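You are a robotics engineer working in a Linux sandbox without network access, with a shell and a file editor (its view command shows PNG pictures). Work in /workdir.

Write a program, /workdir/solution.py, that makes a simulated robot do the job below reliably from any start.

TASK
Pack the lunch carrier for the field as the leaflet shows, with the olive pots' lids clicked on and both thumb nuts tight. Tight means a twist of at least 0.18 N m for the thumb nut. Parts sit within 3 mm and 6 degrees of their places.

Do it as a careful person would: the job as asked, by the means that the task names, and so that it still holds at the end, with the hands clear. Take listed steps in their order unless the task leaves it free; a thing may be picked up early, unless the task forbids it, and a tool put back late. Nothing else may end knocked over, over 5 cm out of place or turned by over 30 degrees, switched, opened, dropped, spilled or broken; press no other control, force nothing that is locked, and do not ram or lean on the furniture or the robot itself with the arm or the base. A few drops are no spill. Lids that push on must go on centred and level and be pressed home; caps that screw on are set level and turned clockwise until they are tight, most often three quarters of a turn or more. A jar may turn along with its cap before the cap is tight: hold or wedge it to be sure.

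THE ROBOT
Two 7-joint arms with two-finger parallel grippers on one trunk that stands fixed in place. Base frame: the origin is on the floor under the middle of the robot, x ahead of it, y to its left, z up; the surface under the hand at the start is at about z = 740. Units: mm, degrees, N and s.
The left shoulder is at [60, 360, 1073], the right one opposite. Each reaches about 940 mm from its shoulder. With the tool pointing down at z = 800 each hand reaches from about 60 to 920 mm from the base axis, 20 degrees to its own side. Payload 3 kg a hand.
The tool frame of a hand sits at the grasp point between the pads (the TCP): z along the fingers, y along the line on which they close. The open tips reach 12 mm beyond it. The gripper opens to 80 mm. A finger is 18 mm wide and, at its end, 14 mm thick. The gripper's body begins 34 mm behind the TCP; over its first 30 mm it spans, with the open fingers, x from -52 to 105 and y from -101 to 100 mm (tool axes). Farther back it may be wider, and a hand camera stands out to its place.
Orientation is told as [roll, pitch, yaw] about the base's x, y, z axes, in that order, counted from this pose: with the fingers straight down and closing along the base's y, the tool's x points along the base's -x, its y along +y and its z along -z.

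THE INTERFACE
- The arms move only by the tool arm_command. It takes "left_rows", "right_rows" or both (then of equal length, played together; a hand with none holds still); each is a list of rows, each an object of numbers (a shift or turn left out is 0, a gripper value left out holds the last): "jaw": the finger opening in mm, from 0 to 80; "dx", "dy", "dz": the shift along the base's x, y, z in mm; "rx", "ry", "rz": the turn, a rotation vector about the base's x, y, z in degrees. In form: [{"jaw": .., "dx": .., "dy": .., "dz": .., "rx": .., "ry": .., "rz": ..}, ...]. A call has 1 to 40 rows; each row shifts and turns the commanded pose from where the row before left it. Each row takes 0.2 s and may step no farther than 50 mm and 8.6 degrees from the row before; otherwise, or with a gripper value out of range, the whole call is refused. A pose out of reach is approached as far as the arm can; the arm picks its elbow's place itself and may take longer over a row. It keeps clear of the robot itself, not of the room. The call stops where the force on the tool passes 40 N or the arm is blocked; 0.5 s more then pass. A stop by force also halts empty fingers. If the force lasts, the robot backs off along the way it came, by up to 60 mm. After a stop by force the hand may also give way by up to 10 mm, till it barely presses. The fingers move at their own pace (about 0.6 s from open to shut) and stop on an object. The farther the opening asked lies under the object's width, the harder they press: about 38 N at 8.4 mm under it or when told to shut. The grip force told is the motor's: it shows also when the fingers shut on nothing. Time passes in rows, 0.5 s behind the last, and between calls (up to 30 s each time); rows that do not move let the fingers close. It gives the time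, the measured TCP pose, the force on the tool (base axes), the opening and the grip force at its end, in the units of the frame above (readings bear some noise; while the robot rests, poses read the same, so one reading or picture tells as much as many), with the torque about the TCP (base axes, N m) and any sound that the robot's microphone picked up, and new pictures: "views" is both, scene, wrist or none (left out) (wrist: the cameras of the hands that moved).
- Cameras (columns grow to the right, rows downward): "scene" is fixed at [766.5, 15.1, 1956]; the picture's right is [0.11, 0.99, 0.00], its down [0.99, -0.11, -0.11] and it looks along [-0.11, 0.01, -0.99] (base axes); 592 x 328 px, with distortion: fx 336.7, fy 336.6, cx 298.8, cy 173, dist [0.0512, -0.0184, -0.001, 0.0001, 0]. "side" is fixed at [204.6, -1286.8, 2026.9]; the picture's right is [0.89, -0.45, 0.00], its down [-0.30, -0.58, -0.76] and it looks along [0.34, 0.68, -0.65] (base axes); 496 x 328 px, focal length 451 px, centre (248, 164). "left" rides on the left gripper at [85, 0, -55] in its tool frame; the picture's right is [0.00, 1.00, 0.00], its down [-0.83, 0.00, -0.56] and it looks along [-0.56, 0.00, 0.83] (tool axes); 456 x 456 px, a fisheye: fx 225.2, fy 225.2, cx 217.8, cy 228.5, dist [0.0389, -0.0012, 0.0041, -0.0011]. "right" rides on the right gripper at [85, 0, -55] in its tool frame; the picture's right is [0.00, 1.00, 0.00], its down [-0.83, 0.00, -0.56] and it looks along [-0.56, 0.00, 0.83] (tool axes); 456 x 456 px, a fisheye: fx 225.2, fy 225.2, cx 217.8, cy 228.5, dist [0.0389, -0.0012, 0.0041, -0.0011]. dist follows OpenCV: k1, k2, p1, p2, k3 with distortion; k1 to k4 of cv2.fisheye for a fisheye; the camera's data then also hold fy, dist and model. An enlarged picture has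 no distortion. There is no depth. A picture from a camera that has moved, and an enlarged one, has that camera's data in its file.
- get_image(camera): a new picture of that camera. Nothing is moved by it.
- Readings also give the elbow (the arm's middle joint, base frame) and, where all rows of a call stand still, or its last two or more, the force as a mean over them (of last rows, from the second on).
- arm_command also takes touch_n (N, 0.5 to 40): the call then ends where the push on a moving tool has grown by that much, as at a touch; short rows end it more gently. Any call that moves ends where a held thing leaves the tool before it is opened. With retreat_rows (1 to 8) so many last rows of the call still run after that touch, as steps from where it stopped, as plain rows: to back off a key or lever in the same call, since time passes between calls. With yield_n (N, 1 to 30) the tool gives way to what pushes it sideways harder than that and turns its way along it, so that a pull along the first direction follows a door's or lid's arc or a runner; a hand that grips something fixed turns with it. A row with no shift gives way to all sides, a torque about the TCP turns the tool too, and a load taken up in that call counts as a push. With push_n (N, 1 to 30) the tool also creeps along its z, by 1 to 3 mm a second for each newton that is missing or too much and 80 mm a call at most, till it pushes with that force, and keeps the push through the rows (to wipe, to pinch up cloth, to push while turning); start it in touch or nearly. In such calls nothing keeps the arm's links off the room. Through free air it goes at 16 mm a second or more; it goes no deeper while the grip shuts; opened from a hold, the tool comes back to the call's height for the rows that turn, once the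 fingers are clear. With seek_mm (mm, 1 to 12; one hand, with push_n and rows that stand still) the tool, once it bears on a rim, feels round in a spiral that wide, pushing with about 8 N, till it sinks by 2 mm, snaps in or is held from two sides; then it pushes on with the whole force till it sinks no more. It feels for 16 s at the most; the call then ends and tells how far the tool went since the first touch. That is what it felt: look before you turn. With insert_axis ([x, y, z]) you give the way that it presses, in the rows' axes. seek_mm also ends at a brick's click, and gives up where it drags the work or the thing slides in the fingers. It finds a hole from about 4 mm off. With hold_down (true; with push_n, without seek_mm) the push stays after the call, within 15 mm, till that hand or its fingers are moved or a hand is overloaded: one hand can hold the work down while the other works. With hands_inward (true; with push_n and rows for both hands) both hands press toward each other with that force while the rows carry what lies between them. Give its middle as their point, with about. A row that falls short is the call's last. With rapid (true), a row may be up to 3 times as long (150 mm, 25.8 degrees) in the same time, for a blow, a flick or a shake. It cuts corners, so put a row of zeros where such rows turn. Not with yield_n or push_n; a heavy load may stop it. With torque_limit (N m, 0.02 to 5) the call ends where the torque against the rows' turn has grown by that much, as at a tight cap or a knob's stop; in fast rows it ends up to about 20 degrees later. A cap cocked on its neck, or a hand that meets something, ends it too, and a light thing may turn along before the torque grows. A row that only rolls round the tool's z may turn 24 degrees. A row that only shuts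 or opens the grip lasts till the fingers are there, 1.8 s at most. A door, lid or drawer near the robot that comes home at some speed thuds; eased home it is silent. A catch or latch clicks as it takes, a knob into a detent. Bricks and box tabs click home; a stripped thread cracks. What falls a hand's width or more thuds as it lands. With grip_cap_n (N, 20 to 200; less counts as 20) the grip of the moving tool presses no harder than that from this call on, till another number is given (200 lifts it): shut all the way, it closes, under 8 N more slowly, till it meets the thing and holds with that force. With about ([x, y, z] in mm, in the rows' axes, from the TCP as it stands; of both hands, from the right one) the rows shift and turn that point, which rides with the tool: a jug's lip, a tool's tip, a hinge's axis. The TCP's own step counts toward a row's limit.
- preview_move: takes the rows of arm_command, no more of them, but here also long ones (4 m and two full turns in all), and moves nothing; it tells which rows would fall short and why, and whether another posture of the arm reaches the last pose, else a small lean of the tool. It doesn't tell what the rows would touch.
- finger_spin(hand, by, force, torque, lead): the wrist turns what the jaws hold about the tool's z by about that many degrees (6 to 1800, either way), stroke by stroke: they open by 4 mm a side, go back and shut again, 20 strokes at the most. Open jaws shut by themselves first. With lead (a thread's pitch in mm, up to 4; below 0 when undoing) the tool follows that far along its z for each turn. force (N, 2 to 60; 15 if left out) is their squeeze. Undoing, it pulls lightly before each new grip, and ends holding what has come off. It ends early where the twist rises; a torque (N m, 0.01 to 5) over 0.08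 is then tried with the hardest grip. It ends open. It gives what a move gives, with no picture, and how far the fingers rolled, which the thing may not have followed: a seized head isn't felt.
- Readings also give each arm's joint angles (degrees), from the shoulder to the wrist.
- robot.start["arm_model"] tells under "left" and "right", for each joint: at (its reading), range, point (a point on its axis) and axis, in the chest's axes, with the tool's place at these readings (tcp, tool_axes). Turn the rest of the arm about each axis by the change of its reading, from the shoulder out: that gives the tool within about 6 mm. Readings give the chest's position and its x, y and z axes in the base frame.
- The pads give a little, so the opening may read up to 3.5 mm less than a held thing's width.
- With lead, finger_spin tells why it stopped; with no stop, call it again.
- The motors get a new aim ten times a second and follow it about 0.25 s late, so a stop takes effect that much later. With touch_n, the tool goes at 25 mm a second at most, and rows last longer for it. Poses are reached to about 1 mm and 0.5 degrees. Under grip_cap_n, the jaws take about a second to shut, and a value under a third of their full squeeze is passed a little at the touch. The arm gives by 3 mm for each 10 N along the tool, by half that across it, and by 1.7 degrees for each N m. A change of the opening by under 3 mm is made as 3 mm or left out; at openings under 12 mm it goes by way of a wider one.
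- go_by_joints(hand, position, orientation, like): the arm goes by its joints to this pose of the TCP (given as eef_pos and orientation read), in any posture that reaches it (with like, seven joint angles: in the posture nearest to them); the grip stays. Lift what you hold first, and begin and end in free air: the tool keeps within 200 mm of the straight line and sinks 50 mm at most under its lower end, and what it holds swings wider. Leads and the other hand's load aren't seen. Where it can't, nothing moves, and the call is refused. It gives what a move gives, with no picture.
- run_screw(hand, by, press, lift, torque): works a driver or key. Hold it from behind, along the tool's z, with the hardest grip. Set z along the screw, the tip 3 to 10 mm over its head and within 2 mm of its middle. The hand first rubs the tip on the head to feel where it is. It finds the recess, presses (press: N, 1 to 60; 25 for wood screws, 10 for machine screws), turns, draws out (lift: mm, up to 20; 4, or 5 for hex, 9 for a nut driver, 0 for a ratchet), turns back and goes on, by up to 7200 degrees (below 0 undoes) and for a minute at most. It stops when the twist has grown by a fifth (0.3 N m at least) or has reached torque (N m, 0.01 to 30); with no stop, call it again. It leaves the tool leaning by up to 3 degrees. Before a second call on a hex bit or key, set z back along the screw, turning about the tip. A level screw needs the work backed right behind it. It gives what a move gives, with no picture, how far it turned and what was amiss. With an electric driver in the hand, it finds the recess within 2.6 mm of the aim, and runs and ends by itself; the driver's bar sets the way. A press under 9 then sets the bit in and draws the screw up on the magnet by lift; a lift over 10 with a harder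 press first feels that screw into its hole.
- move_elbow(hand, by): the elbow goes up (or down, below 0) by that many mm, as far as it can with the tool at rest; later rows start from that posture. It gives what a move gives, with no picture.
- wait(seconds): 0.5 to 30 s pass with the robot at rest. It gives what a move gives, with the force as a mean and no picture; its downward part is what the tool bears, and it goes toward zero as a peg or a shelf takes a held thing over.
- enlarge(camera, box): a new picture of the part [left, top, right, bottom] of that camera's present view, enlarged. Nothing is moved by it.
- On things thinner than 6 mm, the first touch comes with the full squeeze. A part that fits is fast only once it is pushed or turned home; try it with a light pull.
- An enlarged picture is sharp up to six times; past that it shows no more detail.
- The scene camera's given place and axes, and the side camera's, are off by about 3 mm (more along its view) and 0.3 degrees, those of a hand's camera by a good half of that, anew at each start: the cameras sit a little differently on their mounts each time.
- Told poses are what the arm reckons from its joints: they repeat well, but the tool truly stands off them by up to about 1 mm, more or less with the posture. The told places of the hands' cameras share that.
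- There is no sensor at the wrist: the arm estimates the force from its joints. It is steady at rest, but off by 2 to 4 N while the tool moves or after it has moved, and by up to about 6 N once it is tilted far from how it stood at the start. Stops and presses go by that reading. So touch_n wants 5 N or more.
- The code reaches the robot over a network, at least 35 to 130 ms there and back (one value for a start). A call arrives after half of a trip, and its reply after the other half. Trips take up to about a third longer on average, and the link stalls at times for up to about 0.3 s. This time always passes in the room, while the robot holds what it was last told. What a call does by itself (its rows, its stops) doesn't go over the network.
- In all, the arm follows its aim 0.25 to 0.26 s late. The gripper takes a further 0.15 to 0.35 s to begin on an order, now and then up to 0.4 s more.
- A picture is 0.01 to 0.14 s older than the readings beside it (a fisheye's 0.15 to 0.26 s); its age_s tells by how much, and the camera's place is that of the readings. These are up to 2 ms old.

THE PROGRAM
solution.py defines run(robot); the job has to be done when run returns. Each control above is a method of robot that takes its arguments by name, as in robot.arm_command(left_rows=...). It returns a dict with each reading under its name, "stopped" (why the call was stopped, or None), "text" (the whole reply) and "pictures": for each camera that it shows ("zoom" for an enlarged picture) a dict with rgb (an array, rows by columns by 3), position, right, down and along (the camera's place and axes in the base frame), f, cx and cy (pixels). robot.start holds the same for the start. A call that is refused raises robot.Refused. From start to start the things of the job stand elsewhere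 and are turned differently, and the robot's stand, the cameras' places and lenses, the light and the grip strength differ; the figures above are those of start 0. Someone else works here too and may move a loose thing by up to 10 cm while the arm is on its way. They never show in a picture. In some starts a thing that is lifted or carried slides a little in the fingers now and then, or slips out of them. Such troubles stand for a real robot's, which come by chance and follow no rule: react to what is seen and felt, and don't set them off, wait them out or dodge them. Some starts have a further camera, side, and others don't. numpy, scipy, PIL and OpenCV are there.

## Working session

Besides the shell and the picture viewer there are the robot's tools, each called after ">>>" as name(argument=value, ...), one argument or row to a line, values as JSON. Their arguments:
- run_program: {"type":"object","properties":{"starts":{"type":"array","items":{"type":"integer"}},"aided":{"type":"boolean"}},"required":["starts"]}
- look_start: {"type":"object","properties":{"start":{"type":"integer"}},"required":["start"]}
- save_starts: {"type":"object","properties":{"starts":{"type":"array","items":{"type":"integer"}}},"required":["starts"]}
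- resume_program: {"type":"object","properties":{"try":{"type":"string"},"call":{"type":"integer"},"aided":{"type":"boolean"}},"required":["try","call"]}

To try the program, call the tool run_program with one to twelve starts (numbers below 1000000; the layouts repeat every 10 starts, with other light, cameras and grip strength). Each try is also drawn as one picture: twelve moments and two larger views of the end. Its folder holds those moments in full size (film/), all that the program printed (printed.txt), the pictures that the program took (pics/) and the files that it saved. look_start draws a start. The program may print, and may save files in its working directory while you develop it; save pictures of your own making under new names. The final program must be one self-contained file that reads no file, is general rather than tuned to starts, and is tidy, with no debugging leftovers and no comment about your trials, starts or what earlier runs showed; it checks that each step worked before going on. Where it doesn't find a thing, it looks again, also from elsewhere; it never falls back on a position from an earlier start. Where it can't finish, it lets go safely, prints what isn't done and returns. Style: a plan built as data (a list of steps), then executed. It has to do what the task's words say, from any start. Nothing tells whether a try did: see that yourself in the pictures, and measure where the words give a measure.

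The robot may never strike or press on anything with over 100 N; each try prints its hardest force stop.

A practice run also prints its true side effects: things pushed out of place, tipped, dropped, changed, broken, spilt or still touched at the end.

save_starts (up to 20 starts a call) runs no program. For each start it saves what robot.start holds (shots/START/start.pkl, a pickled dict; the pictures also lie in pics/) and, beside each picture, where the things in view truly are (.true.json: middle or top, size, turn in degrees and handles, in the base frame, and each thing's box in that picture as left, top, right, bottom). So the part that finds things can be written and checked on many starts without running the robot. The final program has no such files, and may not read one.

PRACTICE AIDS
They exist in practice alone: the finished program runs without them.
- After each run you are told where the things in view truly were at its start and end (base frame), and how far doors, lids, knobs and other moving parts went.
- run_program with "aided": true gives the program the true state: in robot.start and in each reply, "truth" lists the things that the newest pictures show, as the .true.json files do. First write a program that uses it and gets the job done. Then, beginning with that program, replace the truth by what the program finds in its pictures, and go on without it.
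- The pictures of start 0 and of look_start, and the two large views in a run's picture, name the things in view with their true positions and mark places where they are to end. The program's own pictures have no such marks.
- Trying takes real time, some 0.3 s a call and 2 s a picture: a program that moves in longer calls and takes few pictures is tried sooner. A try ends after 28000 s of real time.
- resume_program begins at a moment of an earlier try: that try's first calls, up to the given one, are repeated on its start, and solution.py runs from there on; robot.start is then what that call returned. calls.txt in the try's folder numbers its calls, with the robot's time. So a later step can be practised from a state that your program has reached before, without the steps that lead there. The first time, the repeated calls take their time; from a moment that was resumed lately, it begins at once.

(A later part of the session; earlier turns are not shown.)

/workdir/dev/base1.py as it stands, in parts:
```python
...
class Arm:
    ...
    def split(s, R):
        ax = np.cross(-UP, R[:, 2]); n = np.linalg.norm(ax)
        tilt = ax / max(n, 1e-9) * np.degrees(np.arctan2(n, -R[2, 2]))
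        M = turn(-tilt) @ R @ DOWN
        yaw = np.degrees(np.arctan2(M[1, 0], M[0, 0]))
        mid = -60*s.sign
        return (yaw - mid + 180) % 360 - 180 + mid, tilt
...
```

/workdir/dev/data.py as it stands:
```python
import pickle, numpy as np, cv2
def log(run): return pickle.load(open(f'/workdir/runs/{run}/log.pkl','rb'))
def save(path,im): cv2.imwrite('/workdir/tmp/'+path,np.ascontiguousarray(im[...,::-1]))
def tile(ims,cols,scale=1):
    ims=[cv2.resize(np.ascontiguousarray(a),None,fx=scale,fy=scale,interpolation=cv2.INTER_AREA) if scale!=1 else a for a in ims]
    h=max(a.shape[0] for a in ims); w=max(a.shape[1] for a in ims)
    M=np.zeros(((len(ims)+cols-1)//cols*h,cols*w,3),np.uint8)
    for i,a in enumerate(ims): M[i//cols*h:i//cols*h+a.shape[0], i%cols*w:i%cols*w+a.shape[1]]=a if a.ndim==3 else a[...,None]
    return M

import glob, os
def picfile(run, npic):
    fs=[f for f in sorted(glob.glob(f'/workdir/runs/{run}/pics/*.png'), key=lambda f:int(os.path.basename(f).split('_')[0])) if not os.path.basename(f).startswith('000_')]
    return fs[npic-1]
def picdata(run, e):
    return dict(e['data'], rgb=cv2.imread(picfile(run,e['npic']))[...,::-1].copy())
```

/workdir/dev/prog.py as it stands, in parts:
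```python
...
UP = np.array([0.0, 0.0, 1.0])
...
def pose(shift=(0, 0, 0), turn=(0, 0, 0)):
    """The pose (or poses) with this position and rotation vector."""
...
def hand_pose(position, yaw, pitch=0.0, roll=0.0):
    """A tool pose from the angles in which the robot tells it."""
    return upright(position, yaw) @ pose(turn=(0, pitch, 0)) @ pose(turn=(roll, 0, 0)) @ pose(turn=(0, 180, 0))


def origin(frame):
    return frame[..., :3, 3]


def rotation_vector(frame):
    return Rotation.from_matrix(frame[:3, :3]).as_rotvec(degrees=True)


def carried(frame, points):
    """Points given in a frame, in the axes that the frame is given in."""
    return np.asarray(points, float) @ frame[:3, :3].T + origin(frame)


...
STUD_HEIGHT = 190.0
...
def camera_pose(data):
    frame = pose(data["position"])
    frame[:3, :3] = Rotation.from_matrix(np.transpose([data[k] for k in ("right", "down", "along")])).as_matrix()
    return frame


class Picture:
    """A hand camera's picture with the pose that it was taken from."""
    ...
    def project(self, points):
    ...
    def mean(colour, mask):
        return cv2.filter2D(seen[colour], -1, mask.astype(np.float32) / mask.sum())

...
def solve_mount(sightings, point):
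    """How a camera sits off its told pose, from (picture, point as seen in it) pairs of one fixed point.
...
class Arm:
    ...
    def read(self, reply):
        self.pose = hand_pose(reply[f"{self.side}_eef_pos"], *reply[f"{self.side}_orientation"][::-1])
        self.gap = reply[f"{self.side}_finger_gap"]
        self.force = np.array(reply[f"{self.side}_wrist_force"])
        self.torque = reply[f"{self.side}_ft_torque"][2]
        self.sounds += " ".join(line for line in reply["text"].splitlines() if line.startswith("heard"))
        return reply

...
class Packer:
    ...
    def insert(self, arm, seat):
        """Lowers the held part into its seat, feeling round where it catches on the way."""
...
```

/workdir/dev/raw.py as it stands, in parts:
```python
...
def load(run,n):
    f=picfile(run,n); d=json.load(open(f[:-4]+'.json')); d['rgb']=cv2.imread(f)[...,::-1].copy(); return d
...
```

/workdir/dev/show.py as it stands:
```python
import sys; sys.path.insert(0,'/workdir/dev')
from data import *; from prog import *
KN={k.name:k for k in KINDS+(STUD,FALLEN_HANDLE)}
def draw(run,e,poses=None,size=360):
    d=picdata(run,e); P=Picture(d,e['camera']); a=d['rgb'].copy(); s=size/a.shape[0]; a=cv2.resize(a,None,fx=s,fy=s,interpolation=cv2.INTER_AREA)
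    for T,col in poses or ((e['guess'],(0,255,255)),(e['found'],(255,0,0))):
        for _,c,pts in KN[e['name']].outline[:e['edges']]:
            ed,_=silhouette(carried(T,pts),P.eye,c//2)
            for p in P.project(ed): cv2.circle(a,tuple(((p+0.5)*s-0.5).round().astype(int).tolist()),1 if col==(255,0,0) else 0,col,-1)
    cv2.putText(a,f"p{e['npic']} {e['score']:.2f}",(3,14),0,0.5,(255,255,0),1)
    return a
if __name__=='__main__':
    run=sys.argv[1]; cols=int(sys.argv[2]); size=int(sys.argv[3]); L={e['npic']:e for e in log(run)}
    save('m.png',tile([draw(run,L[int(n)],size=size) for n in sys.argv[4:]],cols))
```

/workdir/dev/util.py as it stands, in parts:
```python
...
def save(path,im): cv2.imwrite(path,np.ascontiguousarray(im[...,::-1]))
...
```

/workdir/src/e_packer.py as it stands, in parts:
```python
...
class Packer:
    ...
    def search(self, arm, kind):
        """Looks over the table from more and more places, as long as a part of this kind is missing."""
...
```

```bash
cd /workdir && grep -H "mount" runs/032_start*/dbg.txt | cut -c1-130; awk '/== calibrate right/,/== calibrate left/' runs/032_start51/dbg.txt | cut -c1-120; ls runs/032_start51/pics | head -3; cat runs/032_start51/printed.txt | tail -20 | cut -c1-200
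```

```text
runs/032_start50/dbg.txt:  mount [ 0.06  0.6  -0.9 ] [ 0.01 -0.02 -0.16] miss 0.25 9
runs/032_start50/dbg.txt:  mount [ 0.97 -0.45  2.72] [ 0.13  0.04 -0.03] miss 0.28 9
runs/032_start51/dbg.txt:  mount [-1.45 -0.47  2.01] [-0.33  0.25  0.79] miss 0.98 9
runs/032_start51/dbg.txt:  mount [ 0.47 -0.27  0.28] [0.01 0.02 0.1 ] miss 0.22 9
runs/032_start52/dbg.txt:  mount [ 1.15 -1.09  0.86] [-0.03 -0.04 -0.11] miss 0.42 9
runs/032_start52/dbg.txt:  mount [ 0.99 -1.02  1.73] [-0.01  0.4   0.09] miss 0.24 9
runs/032_start53/dbg.txt:  mount [ 0.93 -0.03  1.62] [-0.17  0.03 -0.16] miss 0.29 9
runs/032_start53/dbg.txt:  mount [-1.21  0.44  5.61] [0.09 0.06 0.04] miss 0.11 9
runs/032_start54/dbg.txt:  mount [-1.69 -0.66  0.5 ] [-0.23  0.02  0.09] miss 0.33 9
runs/032_start54/dbg.txt:  mount [-1.75 -0.72 -0.87] [ 0.14 -0.07  0.1 ] miss 0.15 9
runs/032_start55/dbg.txt:  mount [ 0.59 -0.66 -2.73] [ 0.09 -0.01 -0.02] miss 0.16 9
runs/032_start55/dbg.txt:  mount [-1.28 -0.9   0.6 ] [-0.07  0.05  0.04] miss 0.36 9
runs/032_start56/dbg.txt:  mount [-0.18 -0.62 -2.78] [ 0.01 -0.09 -0.  ] miss 0.26 9
runs/032_start56/dbg.txt:  mount [-1.78  0.79  1.02] [ 0.01 -0.03  0.03] miss 0.18 9
runs/032_start57/dbg.txt:  mount [ 2.2   0.92 -1.08] [0.11 0.12 0.18] miss 0.30 9
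runs/032_start57/dbg.txt:  mount [-0.54 -3.43  1.56] [-0.12 -0.05  0.  ] miss 0.30 9
runs/032_start58/dbg.txt:  mount [ 1.84  0.32 -2.54] [-0.04  0.1  -0.03] miss 0.34 9
runs/032_start58/dbg.txt:  mount [-0.84 -1.18 -0.34] [-0.22 -0.02  0.09] miss 0.25 9
runs/032_start59/dbg.txt:  mount [1.61 0.82 0.24] [ 0.08  0.01 -0.13] miss 0.36 9
runs/032_start59/dbg.txt:  mount [-1.11  0.72  2.16] [-0.01 -0.08  0.  ] miss 0.30 9
runs/032_start60/dbg.txt:  mount [ 2.   -0.25 -0.85] [-0.18 -0.03  0.14] miss 0.18 9
runs/032_start60/dbg.txt:  mount [0.05 0.35 1.3 ] [ 0.05 -0.05  0.08] miss 0.36 9
runs/032_start61/dbg.txt:  mount [ 1.33 -0.73 -1.51] [0.07 0.04 0.2 ] miss 0.21 9
runs/032_start61/dbg.txt:  mount [-0.04 -0.08  0.11] [-0.09  0.01  0.06] miss 0.22 9
== calibrate right stud (call 15)
  #17 p7 fit stud 0.51 at [793.6 -57.2 740. ] yaw -89.6 d [ 2.29 -0.34]
  #20 p8 fit stud 0.58 at [793.5 -57.3 740. ] yaw -89.6 d [ 0.11 -0.11]
  #22 p9 fit stud 0.64 at [794. -58. 740.] yaw -89.6 d [0.82 0.39]
  #25 p10 fit stud 0.49 at [794.4 -56.  740. ] yaw -89.6 d [-1.19  0.85]
  #27 p11 fit stud 0.48 at [794.6 -56.1 740. ] yaw -89.6 d [-1.07  1.02]
  #29 p12 fit stud 0.53 at [794.1 -57.9 740. ] yaw -89.6 d [0.73 0.48]
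  #31 p13 fit stud 0.55 at [793.3 -59.1 740. ] yaw -89.6 d [ 1.95 -0.25]
  #33 p14 fit stud 0.67 at [792.9 -59.8 740. ] yaw -89.6 d [ 2.6  -0.74]
  #35 p15 fit stud 0.59 at [793.9 -59.  740. ] yaw -89.6 d [1.78 0.34]
  #37 p16 fit stud 0.64 at [793.3 -60.2 740. ] yaw -89.6 d [ 3.04 -0.31]
  mount [-1.45 -0.47  2.01] [-0.33  0.25  0.79] miss 0.98 9
== calibrate left stud (call 37)
000_left.json
000_left.png
000_right.json
s lid: the pot lid doesn't go into its seat
put right pot's lid: the pot lid doesn't go into its seat
put right nut: the carrier is not to be found
put right nut: the fingers haven't got the thumb nut
calls 1608 real 3547 clock 3247.1
```

```bash
cd /workdir && cat > tmp/cal51.py <<'E'
import sys, pickle, glob; sys.path.insert(0,'dev')
from prog import *
np.set_printoptions(precision=2, suppress=True, linewidth=200)
class P: pass
def sights(run, side):
    L=[l for l in pickle.load(open(f'runs/{run}/log.pkl','rb')) if l['step']==f'calibrate {side} stud' and l['name']=='stud']
    tip=carried(L[0]['found'],STUD_HEIGHT*UP); S=[]
    for l in L[1:10]:
        p=P(); p.camera=l['camera']; p.data=l['data']; S.append((p,carried(l['found'],STUD_HEIGHT*UP)))
    return S,tip
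if __name__=='__main__':
    S,tip=sights('032_start51','right')
    for i in range(-1,9):
        m,miss=solve_mount([s for j,s in enumerate(S) if j!=i],tip); print(i,origin(m),rotation_vector(m),round(miss,2))
E
python3 tmp/cal51.py; grep -h "mount" runs/0{2[4-9],3[01]}_start*/dbg.txt | awk '{print $(NF-1)}' | sort -n | tr '\n' ' '; python3 dev/show.py 032_start51 5 200 8 9 10 11 12 13 14 15 16
```

```text
-1 [-1.45 -0.47  2.01] [-0.33  0.25  0.79] 0.98
0 [-1.26 -0.25  2.51] [-0.25  0.14  0.81] 0.93
1 [-1.45 -0.24  1.71] [-0.35  0.31  0.69] 0.97
2 [-1.37 -0.19  1.86] [-0.21  0.23  0.75] 0.76
3 [-1.2  -0.31  1.99] [-0.26  0.15  0.69] 0.93
4 [-1.83 -0.41  2.08] [-0.3   0.42  0.73] 1.03
5 [-1.45 -0.25  1.69] [-0.32  0.26  0.77] 0.96
6 [-1.44 -0.99  2.7 ] [-0.34  0.23  0.74] 0.79
7 [-1.54 -0.8   2.16] [-0.48  0.33  0.93] 0.65
8 [-1.31 -0.76  1.48] [-0.46  0.16  0.78] 0.9
0.10 0.12 0.12 0.12 0.14 0.14 0.15 0.15 0.15 0.15 0.15 0.15 0.16 0.16 0.16 0.16 0.17 0.17 0.18 0.18 0.18 0.18 0.18 0.18 0.18 0.18 0.18 0.19 0.19 0.19 0.19 0.19 0.20 0.20 0.20 0.20 0.20 0.20 0.20 0.20 0.20 0.21 0.21 0.21 0.21 0.22 0.22 0.22 0.22 0.22 0.22 0.22 0.22 0.22 0.22 0.23 0.23 0.24 0.25 0.25 0.25 0.25 0.25 0.25 0.25 0.25 0.26 0.26 0.26 0.27 0.27 0.27 0.27 0.27 0.27 0.28 0.28 0.29 0.30 0.32 0.33 0.33 0.33 0.34 0.36 0.37 0.39 0.40 0.40 0.47 0.52 0.57 
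```

View /workdir/tmp/m.png

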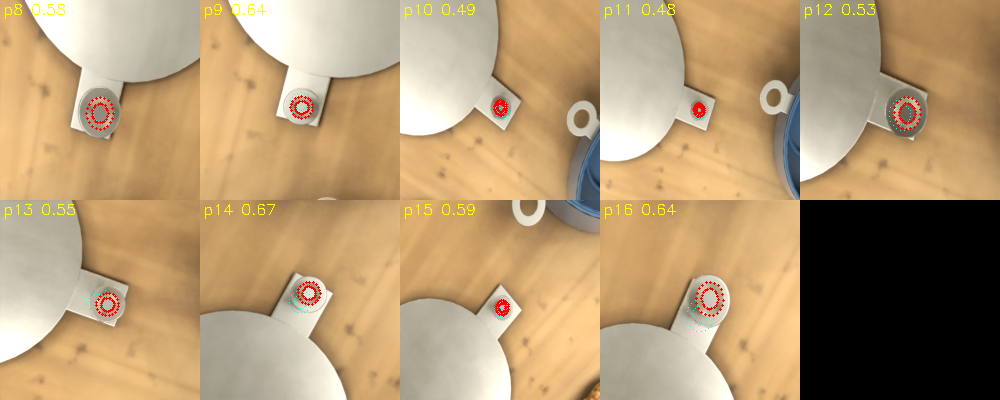

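```bash
cd /workdir && cat > tmp/cal51b.py <<'E'
import sys; sys.path.insert(0,'tmp')
from cal51 import *
def solve(S, point, tilt=0.0, split=None, sm=0.25):
    def misses(v):
        mount, result = pose(v[:3], v[3:6]), []
        for j,(picture, seen) in enumerate(S):
            ray = carried(inv(picture.camera), seen)
            cam = camera_pose(picture.data) @ mount
            cam = pose(origin(cam)) @ pose(turn=np.r_[v[9:11],0]) @ pose(-origin(cam)) @ cam
            local = carried(inv(cam), point + v[6:9] + (np.r_[v[11:13],0] if split is not None and j>=split else 0))
            result.append(local[:2] - ray[:2] / ray[2] * local[2])
        return np.ravel(result)
    spread = np.array([1.5, 1.5, 1.5, sm, sm, sm, 20, 20, 1, tilt+1e-6, tilt+1e-6, 20, 20])
    v = least_squares(lambda v: np.r_[misses(v) / 0.2, v / spread], np.zeros(13)).x
    return v, misses(v)
S,tip=sights('032_start51','right')
v,m=solve(S,tip); print(v); print(m.reshape(-1,2).T)
v,m=solve(S,tip,0.3); print('tilt',v, abs(m).max())
v,m=solve(S,tip,0,None,5); print('free',v, abs(m).max())
for sp in range(1,9):
    v,m=solve(S,tip,0,sp); print(sp,v, abs(m).max().round(2))
for p,s in S: print(origin(p.camera), p.camera[:3,2], s, p.data['f'], p.data.get('age_s'))
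E
python3 tmp/cal51b.py
```

```text
[-1.45 -0.47  2.01 -0.33  0.25  0.79 -0.59 -1.16  1.02 -0.   -0.    0.    0.  ]
[[-0.24 -0.24  0.33  0.43  0.54 -0.05 -0.05 -0.56 -0.19]
 [-0.47 -0.33  0.78  0.23 -0.12 -0.36  0.7  -0.98  0.53]]
tilt [-0.65 -0.58  2.06 -0.39 -0.11  0.54 -0.19 -2.51  0.66 -0.63 -0.2   0.    0.  ] 0.8031921247419829
free [-1.49 -0.52  1.98 -0.35  0.22  0.9  -0.6  -1.18  0.99 -0.   -0.    0.    0.  ] 1.0175132908251072
1 [-1.26 -0.25  2.51 -0.25  0.14  0.81 -0.11 -1.78  0.87 -0.   -0.   -0.68  0.73] 0.93
2 [-1.13  0.35  2.14 -0.25  0.15  0.67 -0.   -2.04  0.67 -0.    0.   -1.15  1.1 ] 0.88
3 [-1.05  0.    1.98 -0.26  0.23  0.78  0.08 -1.41  0.66 -0.   -0.   -1.11  0.06] 0.93
4 [-0.56  0.83  1.76  0.13  0.21  0.73  0.62 -1.18  0.02 -0.   -0.   -1.75 -0.7 ] 0.51
5 [-0.71 -0.22  0.92 -0.23  0.28  0.55  0.29 -0.8   0.54 -0.    0.   -1.19 -1.34] 0.62
6 [-0.87 -0.78  1.8  -0.27  0.19  0.74  0.03 -0.9   0.68 -0.    0.   -0.92 -1.17] 0.8
7 [-1.   -0.51  2.16 -0.3   0.1   1.01 -0.3  -1.3   0.9  -0.   -0.   -1.11 -0.3 ] 0.65
8 [-1.31 -0.76  1.48 -0.46  0.16  0.78 -0.55 -0.97  0.64 -0.   -0.    0.16 -0.98] 0.9
[ 791.7  -57.8 1021. ] [ 0.15 -0.54 -0.83] [793.47 -57.29 930.  ] 915.4 0.23
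[ 793.   -56.7 1060.5] [ 0.02 -0.08 -1.  ] [793.97 -58.   930.  ] 1317.0 0.235
[ 794.6  -56.9 1129.8] [-0.46 -0.32 -0.83] [794.42 -55.98 930.  ] 934.3 0.247
[ 793.4  -56.6 1160.4] [-0.53 -0.19 -0.83] [794.59 -56.1  930.  ] 925.8 0.242
[ 794.   -56.8 1020.2] [-0.53 -0.19 -0.83] [794.06 -57.9  930.  ] 924.7 0.237
[ 793.9  -57.2 1059.7] [-0.07 -0.02 -1.  ] [793.34 -59.13 930.  ] 1314.9 0.22
[ 793.2  -56.9 1059.5] [-0.04  0.06 -1.  ] [792.85 -59.78 930.  ] 1317.0 0.228
[ 793.1  -58.2 1130.8] [-0.39  0.4  -0.83] [793.93 -58.96 930.  ] 930.0 0.235
[ 793.5  -57.  1019.7] [-0.29  0.49 -0.82] [793.29 -60.22 930.  ] 909.3 0.22
```

>>> save_starts(
  starts=[51],
)

```text
shots/51: start.pkl, pics/000_scene.true.json, pics/000_right.true.json, pics/000_left.true.json, pics/000_side.true.json
```

```bash
cd /workdir && python3 - <<'E'
import json,glob
f=sorted(glob.glob('shots/51/pics/*scene*.true.json'))[0]
t=json.load(open(f)); t=t['things'] if isinstance(t,dict) else t
for o in t: print(o['name'],o['centre'],o['yaw'])
E
awk '/^#1[6-9] |^#2[0-9] |^#3[0-7] /{p=1} /^#38 /{p=0} p' runs/032_start51/texts.txt | grep -E "^#|right_(eef|ori|joint|wrist)" | cut -c1-140 | head -60
```

```text
carrier frame [792.0, 19.0, 835.0] -90.0
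red lunch tin [891.0, 228.0, 767.0] -90.0
stuffed pepper [709.0, 301.0, 759.0] -55.0
stuffed pepper [635.0, 285.0, 759.0] -104.0
stuffed pepper [582.0, 211.0, 759.0] -40.0
stuffed pepper [634.0, 97.0, 759.0] -32.0
blue lunch tin [819.0, -190.0, 767.0] -90.0
olive pot [635.0, -177.0, 754.0] -87.0
olive pot [704.0, -181.0, 754.0] -94.0
cream lunch tin [806.0, 446.0, 767.0] 20.0
sesame bread ring [646.0, -71.0, 752.0] -86.0
carrier lid [854.0, -396.0, 751.0] -79.0
carrier handle [700.0, 140.0, 761.0] -90.0
olive pot lid [611.0, -271.0, 745.0] -55.0
olive pot lid [703.0, -259.0, 745.0] -94.0
thumb nut [607.0, -344.0, 746.0] -110.0
#16 arm_command {'right_rows': (5, {'dx': 0.5, 'dy': -65.6, 'dz': 0.7, 'rx': -0.4, 'ry': 0.3, 'rz': -5.1}, None)}
    right_eef_pos: [724.9, -104.4, 974.4]
    right_orientation: [0.0, -0.1, -145.2]
    right_wrist_force: [-2.2, 1.6, 0.3]
    right_joint angles: [-1.4, 38.1, 29.7, 82.7, -19.9, 64.6, -183.2]
#18 arm_command {'right_rows': (40, {'dx': 91.4, 'dy': -34.1, 'dz': -8.9, 'rx': -0.0, 'ry': 0.0, 'rz': -289.8}, None)}
    right_eef_pos: [815.2, -139.1, 966.5]
    right_orientation: [0.1, -0.2, -74.7]
    right_wrist_force: [-2.8, 3.9, 1.0]
    right_joint angles: [24.0, 55.8, -15.7, 49.1, 13.2, 76.4, 86.6]
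#19 arm_command {'right_rows': (2, {'dx': 0.0, 'dy': 0, 'dz': 0, 'rx': 0, 'ry': 0, 'rz': 0}, None)}
    right_eef_pos: [815.2, -139.2, 966.6]
    right_orientation: [0.1, -0.1, -74.6]
    right_wrist_force: [-2.8, 3.9, 0.9]
    right_joint angles: [24.0, 55.8, -15.7, 49.1, 13.2, 76.4, 86.5]
#21 arm_command {'right_rows': (8, {'dx': -8.9, 'dy': 38.0, 'dz': 4.0, 'rx': 29.0, 'ry': 8.0, 'rz': -0.4}, None)}
    right_eef_pos: [805.8, -101.3, 971.3]
    right_orientation: [-0.2, 29.7, -75.0]
    right_wrist_force: [0.8, 0.0, 0.1]
    right_joint angles: [13.3, 56.8, -2.1, 47.9, 32.0, 79.0, 79.8]
#23 arm_command {'right_rows': (40, {'dx': -80.8, 'dy': -5.0, 'dz': 104.2, 'rx': 6.3, 'ry': -2.3, 'rz': 289.9}, None)}
    right_eef_pos: [725.8, -106.0, 1074.7]
    right_orientation: [0.2, 0.2, -145.0]
    right_wrist_force: [-1.3, 0.9, 0.5]
    right_joint angles: [5.2, 32.1, 21.8, 74.7, -12.0, 75.1, -188.1]
#24 arm_command {'right_rows': (3, {'dx': 0.0, 'dy': 0, 'dz': 0, 'rx': 0, 'ry': 0, 'rz': 0}, None)}
    right_eef_pos: [726.0, -106.1, 1074.7]
    right_orientation: [0.2, 0.2, -145.1]
    right_wrist_force: [-2.0, 0.0, 1.2]
    right_joint angles: [5.2, 32.1, 21.8, 74.6, -11.9, 75.2, -188.0]
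#26 arm_command {'right_rows': (6, {'dx': -11.4, 'dy': 19.2, 'dz': 30.8, 'rx': 0.1, 'ry': 0.3, 'rz': -14.9}, None)}
    right_eef_pos: [714.3, -86.4, 1105.5]
    right_orientation: [0.0, 0.2, -160.0]
    right_wrist_force: [-0.4, 1.5, -1.4]
    right_joint angles: [8.3, 31.0, 20.4, 71.6, -10.6, 79.1, -172.0]
#28 arm_command {'right_rows': (7, {'dx': 0.3, 'dy': -0.5, 'dz': -140.0, 'rx': -0.1, 'ry': 0.2, 'rz': 0.0}, None)}
    right_eef_pos: [714.7, -86.7, 965.9]
    right_orientation: [0.0, -0.1, -160.1]
    right_wrist_force: [-0.9, 2.0, -1.5]
    right_joint angles: [7.4, 35.8, 19.7, 84.6, -13.0, 61.8, -170.2]
#30 arm_command {'right_rows': (8, {'dx': 36.1, 'dy': 13.0, 'dz': 4.7, 'rx': 10.3, 'ry': -28.3, 'rz': 0.1}, None)}
    right_eef_pos: [750.9, -73.7, 970.1]
    right_orientation: [-0.1, 29.9, -160.0]
    right_wrist_force: [-1.4, 1.5, -0.5]
    right_joint angles: [9.1, 31.1, 13.9, 101.8, -20.7, 19.0, -163.0]
#32 arm_command {'right_rows': (14, {'dx': 19.0, 'dy': 55.8, 'dz': 0.5, 'rx': -0.1, 'ry': -0.1, 'rz': -80.0}, None)}
    right_eef_pos: [769.2, -17.7, 969.9]
    right_orientation: [0.3, 30.0, 120.0]
    right_wrist_force: [-0.7, 0.8, 0.4]
    right_joint angles: [39.4, 56.6, -13.8, 50.1, -19.0, 76.1, -83.5]
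#34 arm_command {'right_rows': (9, {'dx': -36.0, 'dy': 19.6, 'dz': 105.6, 'rx': 23.9, 'ry': 18.0, 'rz': 15.1}, None)}
    right_eef_pos: [733.3, 1.4, 1075.8]
    right_orientation: [-0.4, 0.2, 134.9]
    right_wrist_force: [-1.1, 2.7, -0.5]
    right_joint angles: [27.7, 46.1, 1.0, 48.7, -0.8, 84.7, -106.4]
#36 arm_command {'right_rows': (7, {'dx': 17.3, 'dy': 14.1, 'dz': -110.3, 'rx': -0.1, 'ry': 0.4, 'rz': -14.9}, None)}
    right_eef_pos: [750.1, 16.1, 965.4]
    right_orientation: [0.2, -0.3, 120.0]
    right_wrist_force: [-0.5, 0.8, -0.3]
    right_joint angles: [28.6, 54.9, -0.2, 49.3, 0.5, 76.0, -91.6]
```

```bash
cd /workdir && cat dev/losses.py; for r in 024 025 028 029 032; do python3 dev/losses.py $r; done 2>&1 | cut -c1-190 | head -50; ls runs | sed 's/_start.*//' | uniq -c | tr '\n' ';'
```

```text
import re,sys,glob
for f in sorted(x for a in sys.argv[1:] for x in glob.glob(f'/workdir/runs/{a}*/texts.txt')):
    B=re.split(r'\n(?=#\d+ )',open(f).read()); g=lambda k,b:(re.search(k+r': (.*)',b) or [0,''])[1]; held=None
    for b in B:
        h='left' if 'left' in b.split('\n')[0] else 'right'; gap=g(h+'_finger_gap',b)
        if not gap: continue
        if 'grip_cap_n' in b.split('\n')[0]: held=(h,float(gap),float(g('clock',b)),g(h+'_eef_pos',b))
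        elif not re.search(r'None\)',b.split('\n')[0]): held=None
        elif held and held[0]==h and (abs(float(gap)-held[1])>3 or 'left the tool' in b):
            print(f.split('/')[3],b.split()[0],held[1],held[3],'after',round(float(g('clock',b))-held[2],1),'at',g(h+'_eef_pos',b),gap,g('stopped',b)[:18],g('heard',b)); held=None
024_start24 #613 26.0 [658.6, -353.1, 756.1] after 4.9 at [688.4, -280.2, 991.4] 10.4  thud
024_start24 #720 26.0 [712.0, -332.2, 755.7] after 7.3 at [596.6, 143.6, 991.0] 7.2  thud
024_start24 #746 24.8 [680.1, 79.7, 756.1] after 1.5 at [680.6, 79.5, 796.9] 2.0  
024_start28 #84 4.8 [799.9, 277.5, 788.4] after 12.8 at [752.1, 44.9, 939.7] 0.0  
024_start29 #709 14.1 [694.1, 164.2, 778.2] after 1.6 at [693.8, 163.9, 823.9] 0.0  
024_start29 #882 26.2 [579.3, 213.7, 756.3] after 3.5 at [579.3, 213.9, 934.2] 4.8  thud
028_start24 #744 26.4 [715.4, -421.0, 755.2] after 7.1 at [613.3, 54.5, 991.4] 3.2  thud
028_start34 #75 4.6 [744.4, 254.9, 788.4] after 5.6 at [753.3, 46.3, 994.3] 0.0  
028_start34 #358 47.3 [599.6, -168.6, 771.8] after 1.6 at [600.0, -168.3, 822.4] 42.7  
028_start38 #546 13.9 [775.6, 209.2, 777.2] after 1.4 at [774.9, 209.1, 825.7] 0.0  
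032_start50 #734 25.8 [607.1, -390.8, 755.3] after 1.4 at [607.1, -390.3, 798.9] 8.3  
032_start52 #118 37.8 [587.3, 99.7, 772.4] after 3.2 at [586.9, 99.5, 968.2] 31.0  thud
032_start54 #588 25.8 [659.0, -352.0, 755.9] after 3.4 at [658.4, -351.6, 960.1] 8.2  thud
032_start56 #173 37.6 [589.9, 195.3, 773.2] after 3.4 at [589.2, 195.2, 978.8] 30.0  thud
032_start58 #586 14.3 [775.2, 206.8, 778.7] after 1.3 at [774.7, 207.0, 821.6] 0.0  
032_start61 #76 4.6 [832.6, 252.4, 788.3] after 1.6 at [832.2, 252.4, 838.9] 12.2  
032_start61 #489 53.4 [762.9, -23.8, 842.5] after 14.5 at [631.6, -418.2, 805.9] 49.0  
      1 002;      1 003;      1 004;      1 005;      1 006;      1 007;      1 008;      3 009;      1 010;      1 011;      1 012;      1 013;      1 014;      1 015;      1 016;      1 017;     10 018;      1 019;      1 020;      1 021;     10 022;      2 023;     10 024;      1 025;      1 026;      6 027;     12 028;      1 029;     12 030;     12 031;     12 032;
```

```bash
cd /workdir && for a in "52 116 119" "56 171 174" "54 586 589"; do set -- $a; awk "/^#$2 /{p=1} /^#$3 /{p=0} p" runs/032_start$1/texts.txt | grep -vE "joint|elbow|chest|torque|orient" | grep -vE "$( [ $1 = 54 ] && echo left_ || echo right_)" | cut -c1-220; done
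```

```text
#116 arm_command {'left_rows': (1, {'dx': 0, 'dy': 0, 'dz': 0, 'rx': 0, 'ry': 0, 'rz': 0}, 30.0), 'grip_cap_n': 20}
    clock: 219.7
    left_eef_pos: [587.3, 99.7, 772.4]
    left_wrist_force: [0.6, -0.2, 1.2]
    left_mean force: [0.58, -0.23, 1.24]
    left_finger_gap: 37.8
    left_finger_force: 17.4
#117 arm_command {'left_rows': (5, {'dx': 0.0, 'dy': 0.0, 'dz': 50.0, 'rx': 0, 'ry': 0, 'rz': 0}, None)}
    clock: 221.2
    left_eef_pos: [587.1, 99.4, 822.7]
    left_wrist_force: [0.4, -1.0, -1.3]
    left_finger_gap: 37.8
    left_finger_force: 17.3
#118 arm_command {'left_rows': (7, {'dx': 0.2, 'dy': 0.3, 'dz': 155.9, 'rx': -0.3, 'ry': -0.2, 'rz': -0.0}, None)}
    clock: 222.9
    left_eef_pos: [586.9, 99.5, 968.2]
    left_wrist_force: [0.9, -0.7, 0.8]
    left_finger_gap: 31.0
    left_finger_force: 0.1
    heard: thud
    stopped in row 6 (left hand): the held thing left the tool; the commanded pose is now the measured one
#171 arm_command {'left_rows': (1, {'dx': 0, 'dy': 0, 'dz': 0, 'rx': 0, 'ry': 0, 'rz': 0}, 30.0), 'grip_cap_n': 20}
    clock: 330.5
    left_eef_pos: [589.9, 195.3, 773.2]
    left_wrist_force: [1.9, -2.1, -0.7]
    left_mean force: [1.9, -2.0, -0.57]
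    left_finger_gap: 37.6
    left_finger_force: 17.9
#172 arm_command {'left_rows': (5, {'dx': 0.0, 'dy': 0.0, 'dz': 50.0, 'rx': 0, 'ry': 0, 'rz': 0}, None)}
    clock: 332.1
    left_eef_pos: [589.7, 195.1, 822.4]
    left_wrist_force: [0.9, -1.4, -2.3]
    left_finger_gap: 37.6
    left_finger_force: 17.0
#173 arm_command {'left_rows': (7, {'dx': 0.2, 'dy': 0.2, 'dz': 156.4, 'rx': 0.0, 'ry': -0.1, 'rz': -0.1}, None)}
    clock: 333.9
    left_eef_pos: [589.2, 195.2, 978.8]
    left_wrist_force: [1.4, -0.8, -0.5]
    left_finger_gap: 30.0
    left_finger_force: 0.0
    heard: thud
    stopped in row 7 (left hand): the held thing left the tool; the commanded pose is now the measured one
#586 arm_command {'right_rows': (1, {'dx': 0, 'dy': 0, 'dz': 0, 'rx': 0, 'ry': 0, 'rz': 0}, 0.0), 'grip_cap_n': 25}
    clock: 1153.2
    right_eef_pos: [659.0, -352.0, 755.9]
    right_wrist_force: [0.8, 0.1, 0.1]
    right_mean force: [0.88, 0.0, 0.2]
    right_finger_gap: 25.8
    right_finger_force: 22.6
#587 arm_command {'right_rows': (5, {'dx': 0.0, 'dy': 0.0, 'dz': 50.0, 'rx': 0, 'ry': 0, 'rz': 0}, None)}
    clock: 1154.8
    right_eef_pos: [658.9, -351.9, 806.4]
    right_wrist_force: [0.3, 0.2, -1.6]
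    right_finger_gap: 25.8
    right_finger_force: 22.8
#588 arm_command {'right_rows': (8, {'dx': 0.1, 'dy': -0.1, 'dz': 185.1, 'rx': 0.0, 'ry': -0.0, 'rz': -0.0}, None)}
    clock: 1156.6
    right_eef_pos: [658.4, -351.6, 960.1]
    right_wrist_force: [1.0, 0.9, -0.4]
    right_finger_gap: 8.2
    right_finger_force: 0.0
    heard: thud
    stopped in row 6 (right hand): the held thing left the tool; the commanded pose is now the measured one
```

```bash
cd /workdir && cat > tmp/cal51c.py <<'E'
import sys,re,ast; sys.path.insert(0,'tmp')
from cal51 import *
st=pickle.load(open('shots/51/start.pkl','rb'))
def joints(run, side):
    B=re.split(r'\n(?=#\d+ )',open(f'runs/{run}/texts.txt').read()); J={}
    for b in B:
        m=re.search(side+r'_joint angles: (.*)',b)
        if m: J[int(b.split()[0][1:])]=np.array(ast.literal_eval(m[1]))
    L=[l for l in pickle.load(open(f'runs/{run}/log.pkl','rb')) if l['step']==f'calibrate {side} stud' and l['name']=='stud'][1:10]
    return [J[l['n']-1] for l in L]
def fk(side,q):
    M=st['arm_model'][side]; T=np.eye(4)
    js=M['joints'] if 'joints' in M else M
    for j,a in zip(js,q):
        p=np.array(j['point'],float); T=T@pose(p,np.array(j['axis'])*(a-j['at']))@pose(-p)
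    return pose((0,0,1073))@T
def solve(S,Q,side,point,sj):
    def misses(v):
        mount, result = pose(v[:3], v[3:6]), []
        for q,(picture, seen) in zip(Q,S):
            ray = carried(inv(picture.camera), seen)
            cam = fk(side,q+v[9:16])@inv(fk(side,q))@camera_pose(picture.data) @ mount
            local = carried(inv(cam), point + v[6:9])
            result.append(local[:2] - ray[:2] / ray[2] * local[2])
        return np.ravel(result)
    spread = np.array([1.5, 1.5, 1.5, .25,.25,.25, 20, 20, 1]+[sj]*7)
    v = least_squares(lambda v: np.r_[misses(v) / 0.2, v / spread], np.zeros(16)).x
    return v, misses(v)
for run,side in [('032_start51','right'),('032_start52','right'),('032_start59','right'),('032_start55','left')]:
    S,tip=sights(run,side); Q=joints(run,side)
    for sj in (1e-4,0.05,0.15,0.5):
        v,m=solve(S,Q,side,tip,sj); print(run[-2:],sj,v,abs(m).max().round(2), (tip+v[6:9]).round(1))
E
python3 tmp/cal51c.py; awk '/== calibrate left/,/== put far right/' runs/032_start51/dbg.txt | grep stud | cut -c1-100
```

```text
== calibrate left stud (call 37)
  #40 p17 fit stud 0.64 at [791.8  98.3 740. ] yaw -89.6 d [ 4.85 -1.03]
  #42 p18 fit stud 0.68 at [791.7  98.  740. ] yaw -89.6 d [ 0.22 -0.1 ]
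  #44 p19 fit stud 0.67 at [791.8  98.2 740. ] yaw -89.6 d [0.11 0.08]
  #46 p20 fit stud 0.64 at [792.1  97.9 740. ] yaw -89.6 d [0.38 0.35]
  #49 p21 fit stud 0.50 at [791.3  98.7 740. ] yaw -89.6 d [-0.42 -0.47]
  #51 p22 fit stud 0.57 at [791.4  98.7 740. ] yaw -89.6 d [-0.46 -0.38]
  #53 p23 fit stud 0.65 at [791.   98.5 740. ] yaw -89.6 d [-0.2  -0.78]
  #55 p24 fit stud 0.62 at [790.6  98.1 740. ] yaw -89.6 d [ 0.11 -1.15]
  #57 p25 fit stud 0.48 at [790.6  98.2 740. ] yaw -89.6 d [ 0.01 -1.17]
  #59 p26 fit stud 0.58 at [790.7  98.2 740. ] yaw -89.6 d [ 0.   -1.09]
  #61 p27 fit stud 0.50 at [791.   98.1 740. ] yaw -89.6 d [ 4.99 -1.85]
  #63 p28 fit stud 0.47 at [792.2 -59.6 740. ] yaw -89.6 d [ 4.73 -1.74]
  #104 p34 fit stud 0.57 at [759.1  81.9 740. ] yaw -89.5 d [-2.91 -0.28]
  #106 p35 fit stud 0.50 at [762.7 -75.9 740. ] yaw -89.5 d [-3.05  2.13]Traceback (most recent call last):
  File "/workdir/tmp/cal51c.py", line 32, in <module>
    v,m=solve(S,Q,side,tip,sj); print(run[-2:],sj,v,abs(m).max().round(2), (tip+v[6:9]).round(1))
        ~~~~~^^^^^^^^^^^^^^^^^
  File "/workdir/tmp/cal51c.py", line 27, in solve
    v = least_squares(lambda v: np.r_[misses(v) / 0.2, v / spread], np.zeros(16)).x
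        ~~~~~~~~~~~~~^^^^^^^^^^^^^^^^^^^^^^^^^^^^^^^^^^^^^^^^^^^^^^^^^^^^^^^^^^^^
    return func(*args, **kwargs)
    vector_fun = VectorFunction(
        fun_wrapped,
    ...<6 lines>...
        workers=workers
    )
    self._update_fun()
    ~~~~~~~~~~~~~~~~^^
    self.f = self.fun_wrapped(xp_copy(self.x))
             ~~~~~~~~~~~~~~~~^^^^^^^^^^^^^^^^^
    return np.atleast_1d(self.fun(x))
                         ~~~~~~~~^^^
    return self.f(x, *self.args, **self.kwargs)
           ~~~~~~^^^^^^^^^^^^^^^^^^^^^^^^^^^^^^
  File "/workdir/tmp/cal51c.py", line 27, in <lambda>
    v = least_squares(lambda v: np.r_[misses(v) / 0.2, v / spread], np.zeros(16)).x
                                      ~~~~~~^^^
  File "/workdir/tmp/cal51c.py", line 22, in misses
    cam = fk(side,q+v[9:16])@inv(fk(side,q))@camera_pose(picture.data) @ mount
          ~~^^^^^^^^^^^^^^^^
  File "/workdir/tmp/cal51c.py", line 15, in fk
    p=np.array(j['point'],float); T=T@pose(p,np.array(j['axis'])*(a-j['at']))@pose(-p)
               ~^^^^^^^^^
TypeError: string indices must be integers, not 'str'
```

```bash
cd /workdir && python3 -c "
import pickle;print(pickle.load(open('shots/51/start.pkl','rb'))['arm_model']['right'])" | cut -c1-1200
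```

```text
{'at': [7.96, 2.4, 5.19, 126.64, 0.05, 50.68, 13.27], 'range': [[-164.0, 164.0], [-99.0, 99.0], [-164.0, 164.0], [6.0, 174.0], [-164.0, 164.0], [-33.0, 179.0], [-209.0, 119.0]], 'point': [[60.0, -360.0, 0.0], [60.0, -360.0, 0.0], [73.1, -358.2, 315.7], [153.4, -339.4, 312.3], [494.3, -259.1, 134.6], [494.3, -259.1, 134.6], [580.4, -238.6, 28.0]], 'axis': [[0.0, 0.0, 1.0], [-0.1384, 0.9904, 0.0], [0.0415, 0.0058, 0.9991], [-0.2274, 0.9738, 0.0038], [0.756, 0.179, -0.6297], [-0.2268, 0.9739, 0.0045], [0.004, 0.0055, -1.0]], 'slides': [False, False, False, False, False, False, False], 'tcp': [580.8, -238.0, -72.0], 'tool_axes': [[-1.0, 0.0029, -0.004], [0.0028, 1.0, 0.0055], [0.004, 0.0055, -1.0]]}
```

```bash
cd /workdir && python3 - <<'E'
s=open('tmp/cal51c.py').read()
s=s.replace("""    js=M['joints'] if 'joints' in M else M
    for j,a in zip(js,q):
        p=np.array(j['point'],float); T=T@pose(p,np.array(j['axis'])*(a-j['at']))@pose(-p)""","""    for p,ax,at,a in zip(M['point'],M['axis'],M['at'],q):
        p=np.array(p,float); T=T@pose(p,np.array(ax)*(a-at))@pose(-p)""")
open('tmp/cal51c.py','w').write(s)
E
python3 tmp/cal51c.py
```

```text
51 0.0001 [-1.45 -0.47  2.01 -0.33  0.25  0.79 -0.59 -1.16  1.02  0.   -0.   -0.   -0.   -0.    0.    0.  ] 0.98 [793.  -58.3 931. ]
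51 0.05 [-0.98 -0.35  2.07 -0.32  0.13  0.44  0.38 -3.29  0.53  0.   -0.02 -0.16 -0.08 -0.16  0.08  0.01] 0.57 [794.  -60.5 930.5]
51 0.15 [-0.46  0.12  1.92 -0.25  0.02  0.11  0.43 -4.59  0.14  0.   -0.02 -0.21 -0.16 -0.34  0.26  0.02] 0.14 [794.  -61.8 930.1]
51 0.5 [-0.32  0.54  1.78 -0.16 -0.02  0.01 -0.03 -4.09  0.01  0.03 -0.1  -0.17 -0.21 -0.4   0.4   0.02] 0.05 [793.6 -61.3 930. ]
52 0.0001 [ 1.15 -1.09  0.86 -0.03 -0.04 -0.11  0.87 -0.37  0.26  0.    0.    0.    0.    0.    0.   -0.  ] 0.42 [810.1 -58.5 930.3]
52 0.05 [ 1.02 -0.93  0.59 -0.01  0.02  0.    0.08  0.1   0.07 -0.    0.02  0.06  0.08  0.03  0.02  0.  ] 0.19 [809.3 -58.1 930.1]
52 0.15 [ 0.86 -0.65  0.37  0.05  0.05  0.07 -0.53  0.46 -0.01 -0.    0.04  0.11  0.11  0.07  0.07  0.02] 0.13 [808.7 -57.7 930. ]
52 0.5 [ 0.74 -0.44  0.26  0.09  0.08  0.05 -0.85  0.57 -0.03 -0.01  0.07  0.13  0.09  0.08  0.12  0.1 ] 0.12 [808.4 -57.6 930. ]
59 0.0001 [ 1.61  0.82  0.24  0.08  0.01 -0.13  0.05 -1.18  0.05  0.    0.    0.    0.    0.   -0.   -0.  ] 0.36 [823.5 -59.9 930. ]
59 0.05 [ 1.52  0.77  0.29  0.07  0.02 -0.05 -0.05 -0.81  0.04  0.    0.    0.02  0.01  0.04 -0.02  0.  ] 0.28 [823.4 -59.5 930. ]
59 0.15 [ 1.36  0.53  0.42  0.03  0.05  0.04  0.12 -0.45  0.03  0.   -0.02  0.03  0.03  0.08 -0.09  0.02] 0.19 [823.6 -59.2 930. ]
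59 0.5 [ 1.19  0.27  0.53 -0.01  0.1   0.04  0.54 -0.22  0.05  0.   -0.17  0.02  0.07  0.11 -0.16  0.11] 0.21 [824. -59. 930.]
55 0.0001 [-1.28 -0.9   0.6  -0.07  0.05  0.04  1.06 -0.58  0.17 -0.    0.    0.    0.    0.   -0.    0.  ] 0.36 [810.   99.4 930.2]
55 0.05 [-1.25 -0.94  0.64 -0.08  0.04  0.02  1.01 -0.91  0.15 -0.    0.01  0.03 -0.01  0.01 -0.02  0.  ] 0.32 [809.9  99.  930.1]
55 0.15 [-1.2  -0.92  0.66 -0.08  0.02  0.02  0.92 -1.12  0.11 -0.    0.08  0.05 -0.03  0.01 -0.02  0.02] 0.28 [809.9  98.8 930.1]
55 0.5 [-1.12 -0.84  0.59 -0.11  0.    0.04  0.55 -0.3   0.07 -0.    0.39 -0.02 -0.07  0.01 -0.01  0.05] 0.26 [809.5  99.6 930.1]
```

```bash
cd /workdir && python3 - <<'E'
import pickle,glob
for f in sorted(glob.glob('shots/*/start.pkl'))[:40:5]:
    s=pickle.load(open(f,'rb')); print(f,s['chest position'],s['chest axes'][0],s['arm_model']['right']['point'][0])
E
cat > tmp/calsim.py <<'E'
import sys,re,ast,pickle; sys.path.insert(0,'dev')
from prog import *
np.set_printoptions(precision=2, suppress=True, linewidth=200)
st=pickle.load(open('shots/51/start.pkl','rb'))
def fk(side,q):
    M=st['arm_model'][side]; T=pose((0,0,1073))
    P=np.array(M['point'],float); S=pose(P,np.array(M['axis'])*(q-np.array(M['at']))[:,None])@pose(-P)
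    for s in S: T=T@s
    return T
def bend(side,q,z): return fk(side,q+z)@inv(fk(side,q))
def load(run,side):
    B=re.split(r'\n(?=#\d+ )',open(f'runs/{run}/texts.txt').read()); R={}
    for b in B:
        g=lambda k:np.array(ast.literal_eval(re.search(side+'_'+k+r': (.*)',b)[1]))
        R[int(b.split()[0][1:])]=(g('joint angles'),hand_pose(g('eef_pos'),*g('orientation')[::-1]),b.split('\n')[0])
    return R,pickle.load(open(f'runs/{run}/log.pkl','rb'))
rng=np.random.default_rng(0)
res={}
for run in ('032_start50','032_start53','032_start57'):
  for side,steps in (('right',['put left pot','put right pot',"put left pot's lid","put right pot's lid",'put right nut']),('left',['put far right pepper','put near left pepper','put handle'])):
    R,L=load(run,side); at=lambda n:R[max(k for k in R if k<=n)]
    C=[l for l in L if l['step']==f'calibrate {side} stud' and l['name']=='stud'][1:10]
    tip=carried(C[0]['found'],190*UP); V=[(at(l['n'])[0],camera_pose(l['data'])) for l in C]
    jobs=[]
    for s in steps:
        l=[x for x in L if x['step']==s]; n0,n1=l[0]['n'],l[-1]['n']
        g=[k for k in R if n0<k<n1 and 'grip_cap' in R[k][2] and side in R[k][2]][0]
        r=[k for k in R if k>g and 'None)' not in R[k][2]][0]
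        above=[x for x in l if x['n']<g][-2]; seat=l[0]
        jobs.append([(at(x['n'])[0],camera_pose(x['data']),origin(x['found'])+(190 if x['name']=='stud' else 25)*UP) for x in (above,seat)]+[R[g][:2],R[r][:2]])
    for trial in range(8):
        sj=(0.05,0.2)[trial%2]
        z=rng.normal(0,sj,7); mt=pose(rng.normal(0,1.2,3),rng.normal(0,.12,3))
        rays=[carried(inv(bend(side,q,z)@c@mt),tip)+np.r_[rng.normal(0,.1,2),0] for q,c in V]
        for prior in (1e-5,0.07,0.12,0.2):
            def misses(v):
                m=pose(v[:3],v[3:6]); out=[]
                for (q,c),ray in zip(V,rays):
                    l=carried(inv(bend(side,q,v[9:])@c@m),tip+v[6:9]); out.append(l[:2]-ray[:2]/ray[2]*l[2])
                return np.ravel(out)
            sp=np.array([1.5]*3+[.25]*3+[20,20,1]+[prior]*7)
            v=least_squares(lambda v:np.r_[misses(v)/.2,v/sp],np.zeros(16),max_nfev=3).x; m=pose(v[:3],v[3:6])
            for (a,s,g,r) in jobs:
                def see(q,c,p):
                    e=bend(side,q,v[9:])@c@m; d=carried(e,carried(inv(bend(side,q,z)@c@mt),p))-origin(e)
                    return origin(e)+d*(p[2]-origin(e)[2])/d[2]-p
                tool=lambda q,T:origin(bend(side,q,v[9:])@T)-origin(bend(side,q,z)@T)
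                e1=tool(*g)-see(*a); e1l=g[1][:3,:3].T@e1; e1l[1]=0
                err=r[1][:3,:3]@e1l+see(*s)-tool(*r)
                res.setdefault((sj,prior),[]).append((norm(err[:2]),abs(err[2]),abs(tool(*g)[2])))
for k,v in res.items(): print(k,np.sqrt(np.mean(np.square(v),0)),np.max(v,0))
E
time python3 tmp/calsim.py
```

```text
shots/0/start.pkl [-0.1, 0.1, 1072.9] [1.0, 0.0, 0.0] [60.0, -360.0, 0.0]
shots/13/start.pkl [0.0, -0.1, 1073.1] [1.0, 0.0, 0.0] [60.0, -360.0, 0.0]
shots/18/start.pkl [0.1, -0.1, 1073.1] [1.0, 0.0, 0.0] [60.0, -360.0, 0.0]
shots/5/start.pkl [-0.0, -0.0, 1073.0] [1.0, 0.0, 0.0] [60.0, -360.0, 0.0]
shots/9/start.pkl [0.1, 0.1, 1073.2] [1.0, 0.0, 0.0] [60.0, -360.0, 0.0]
(0.05, 1e-05) [0.38 0.14 0.45] [1.92 0.4  1.24]
(0.05, 0.07) [0.25 0.14 0.43] [0.95 0.44 1.08]
(0.05, 0.12) [0.24 0.16 0.49] [0.88 0.7  1.76]
(0.05, 0.2) [0.26 0.21 0.62] [1.04 1.06 2.76]
(0.2, 1e-05) [2.2  0.65 2.01] [8.41 1.87 5.26]
(0.2, 0.07) [0.66 0.54 1.6 ] [2.39 1.57 3.94]
(0.2, 0.12) [0.47 0.53 1.56] [1.27 1.67 3.66]
(0.2, 0.2) [0.39 0.54 1.56] [1.19 1.92 4.21]
real	0m10.153s
user	0m10.308s
sys	0m0.040s
```

```bash
cd /workdir && python3 - <<'E'
import sys,pickle; sys.path.insert(0,'dev')
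from prog import *
from PIL import Image, ImageDraw
s=pickle.load(open('shots/51/start.pkl','rb')); ims=[]
for cam,box in (('side',(150,40,400,230)),('scene',(150,90,460,300))):
    d=s['pictures'][cam]; p=Picture(d,camera_pose(d)); k=2.4
    im=Image.fromarray(d['rgb']).crop(box); im=im.resize((int(im.width*k),int(im.height*k)),Image.LANCZOS); dr=ImageDraw.Draw(im)
    for x in (900,):
      for y in (-200,-100,0):
        for z in (740,840):
            u,v=(p.project(np.array([[x,y,z]]))[0]-box[:2]+.5)*k; dr.ellipse([u-2,v-2,u+2,v+2],fill='red' if z==740 else 'lime')
    ims.append(im)
o=Image.new('RGB',(sum(i.width for i in ims),max(i.height for i in ims))); o.paste(ims[0],(0,0)); o.paste(ims[1],(ims[0].width,0)); o.save('tmp/m.png')
E
```

```text
(no output)
```

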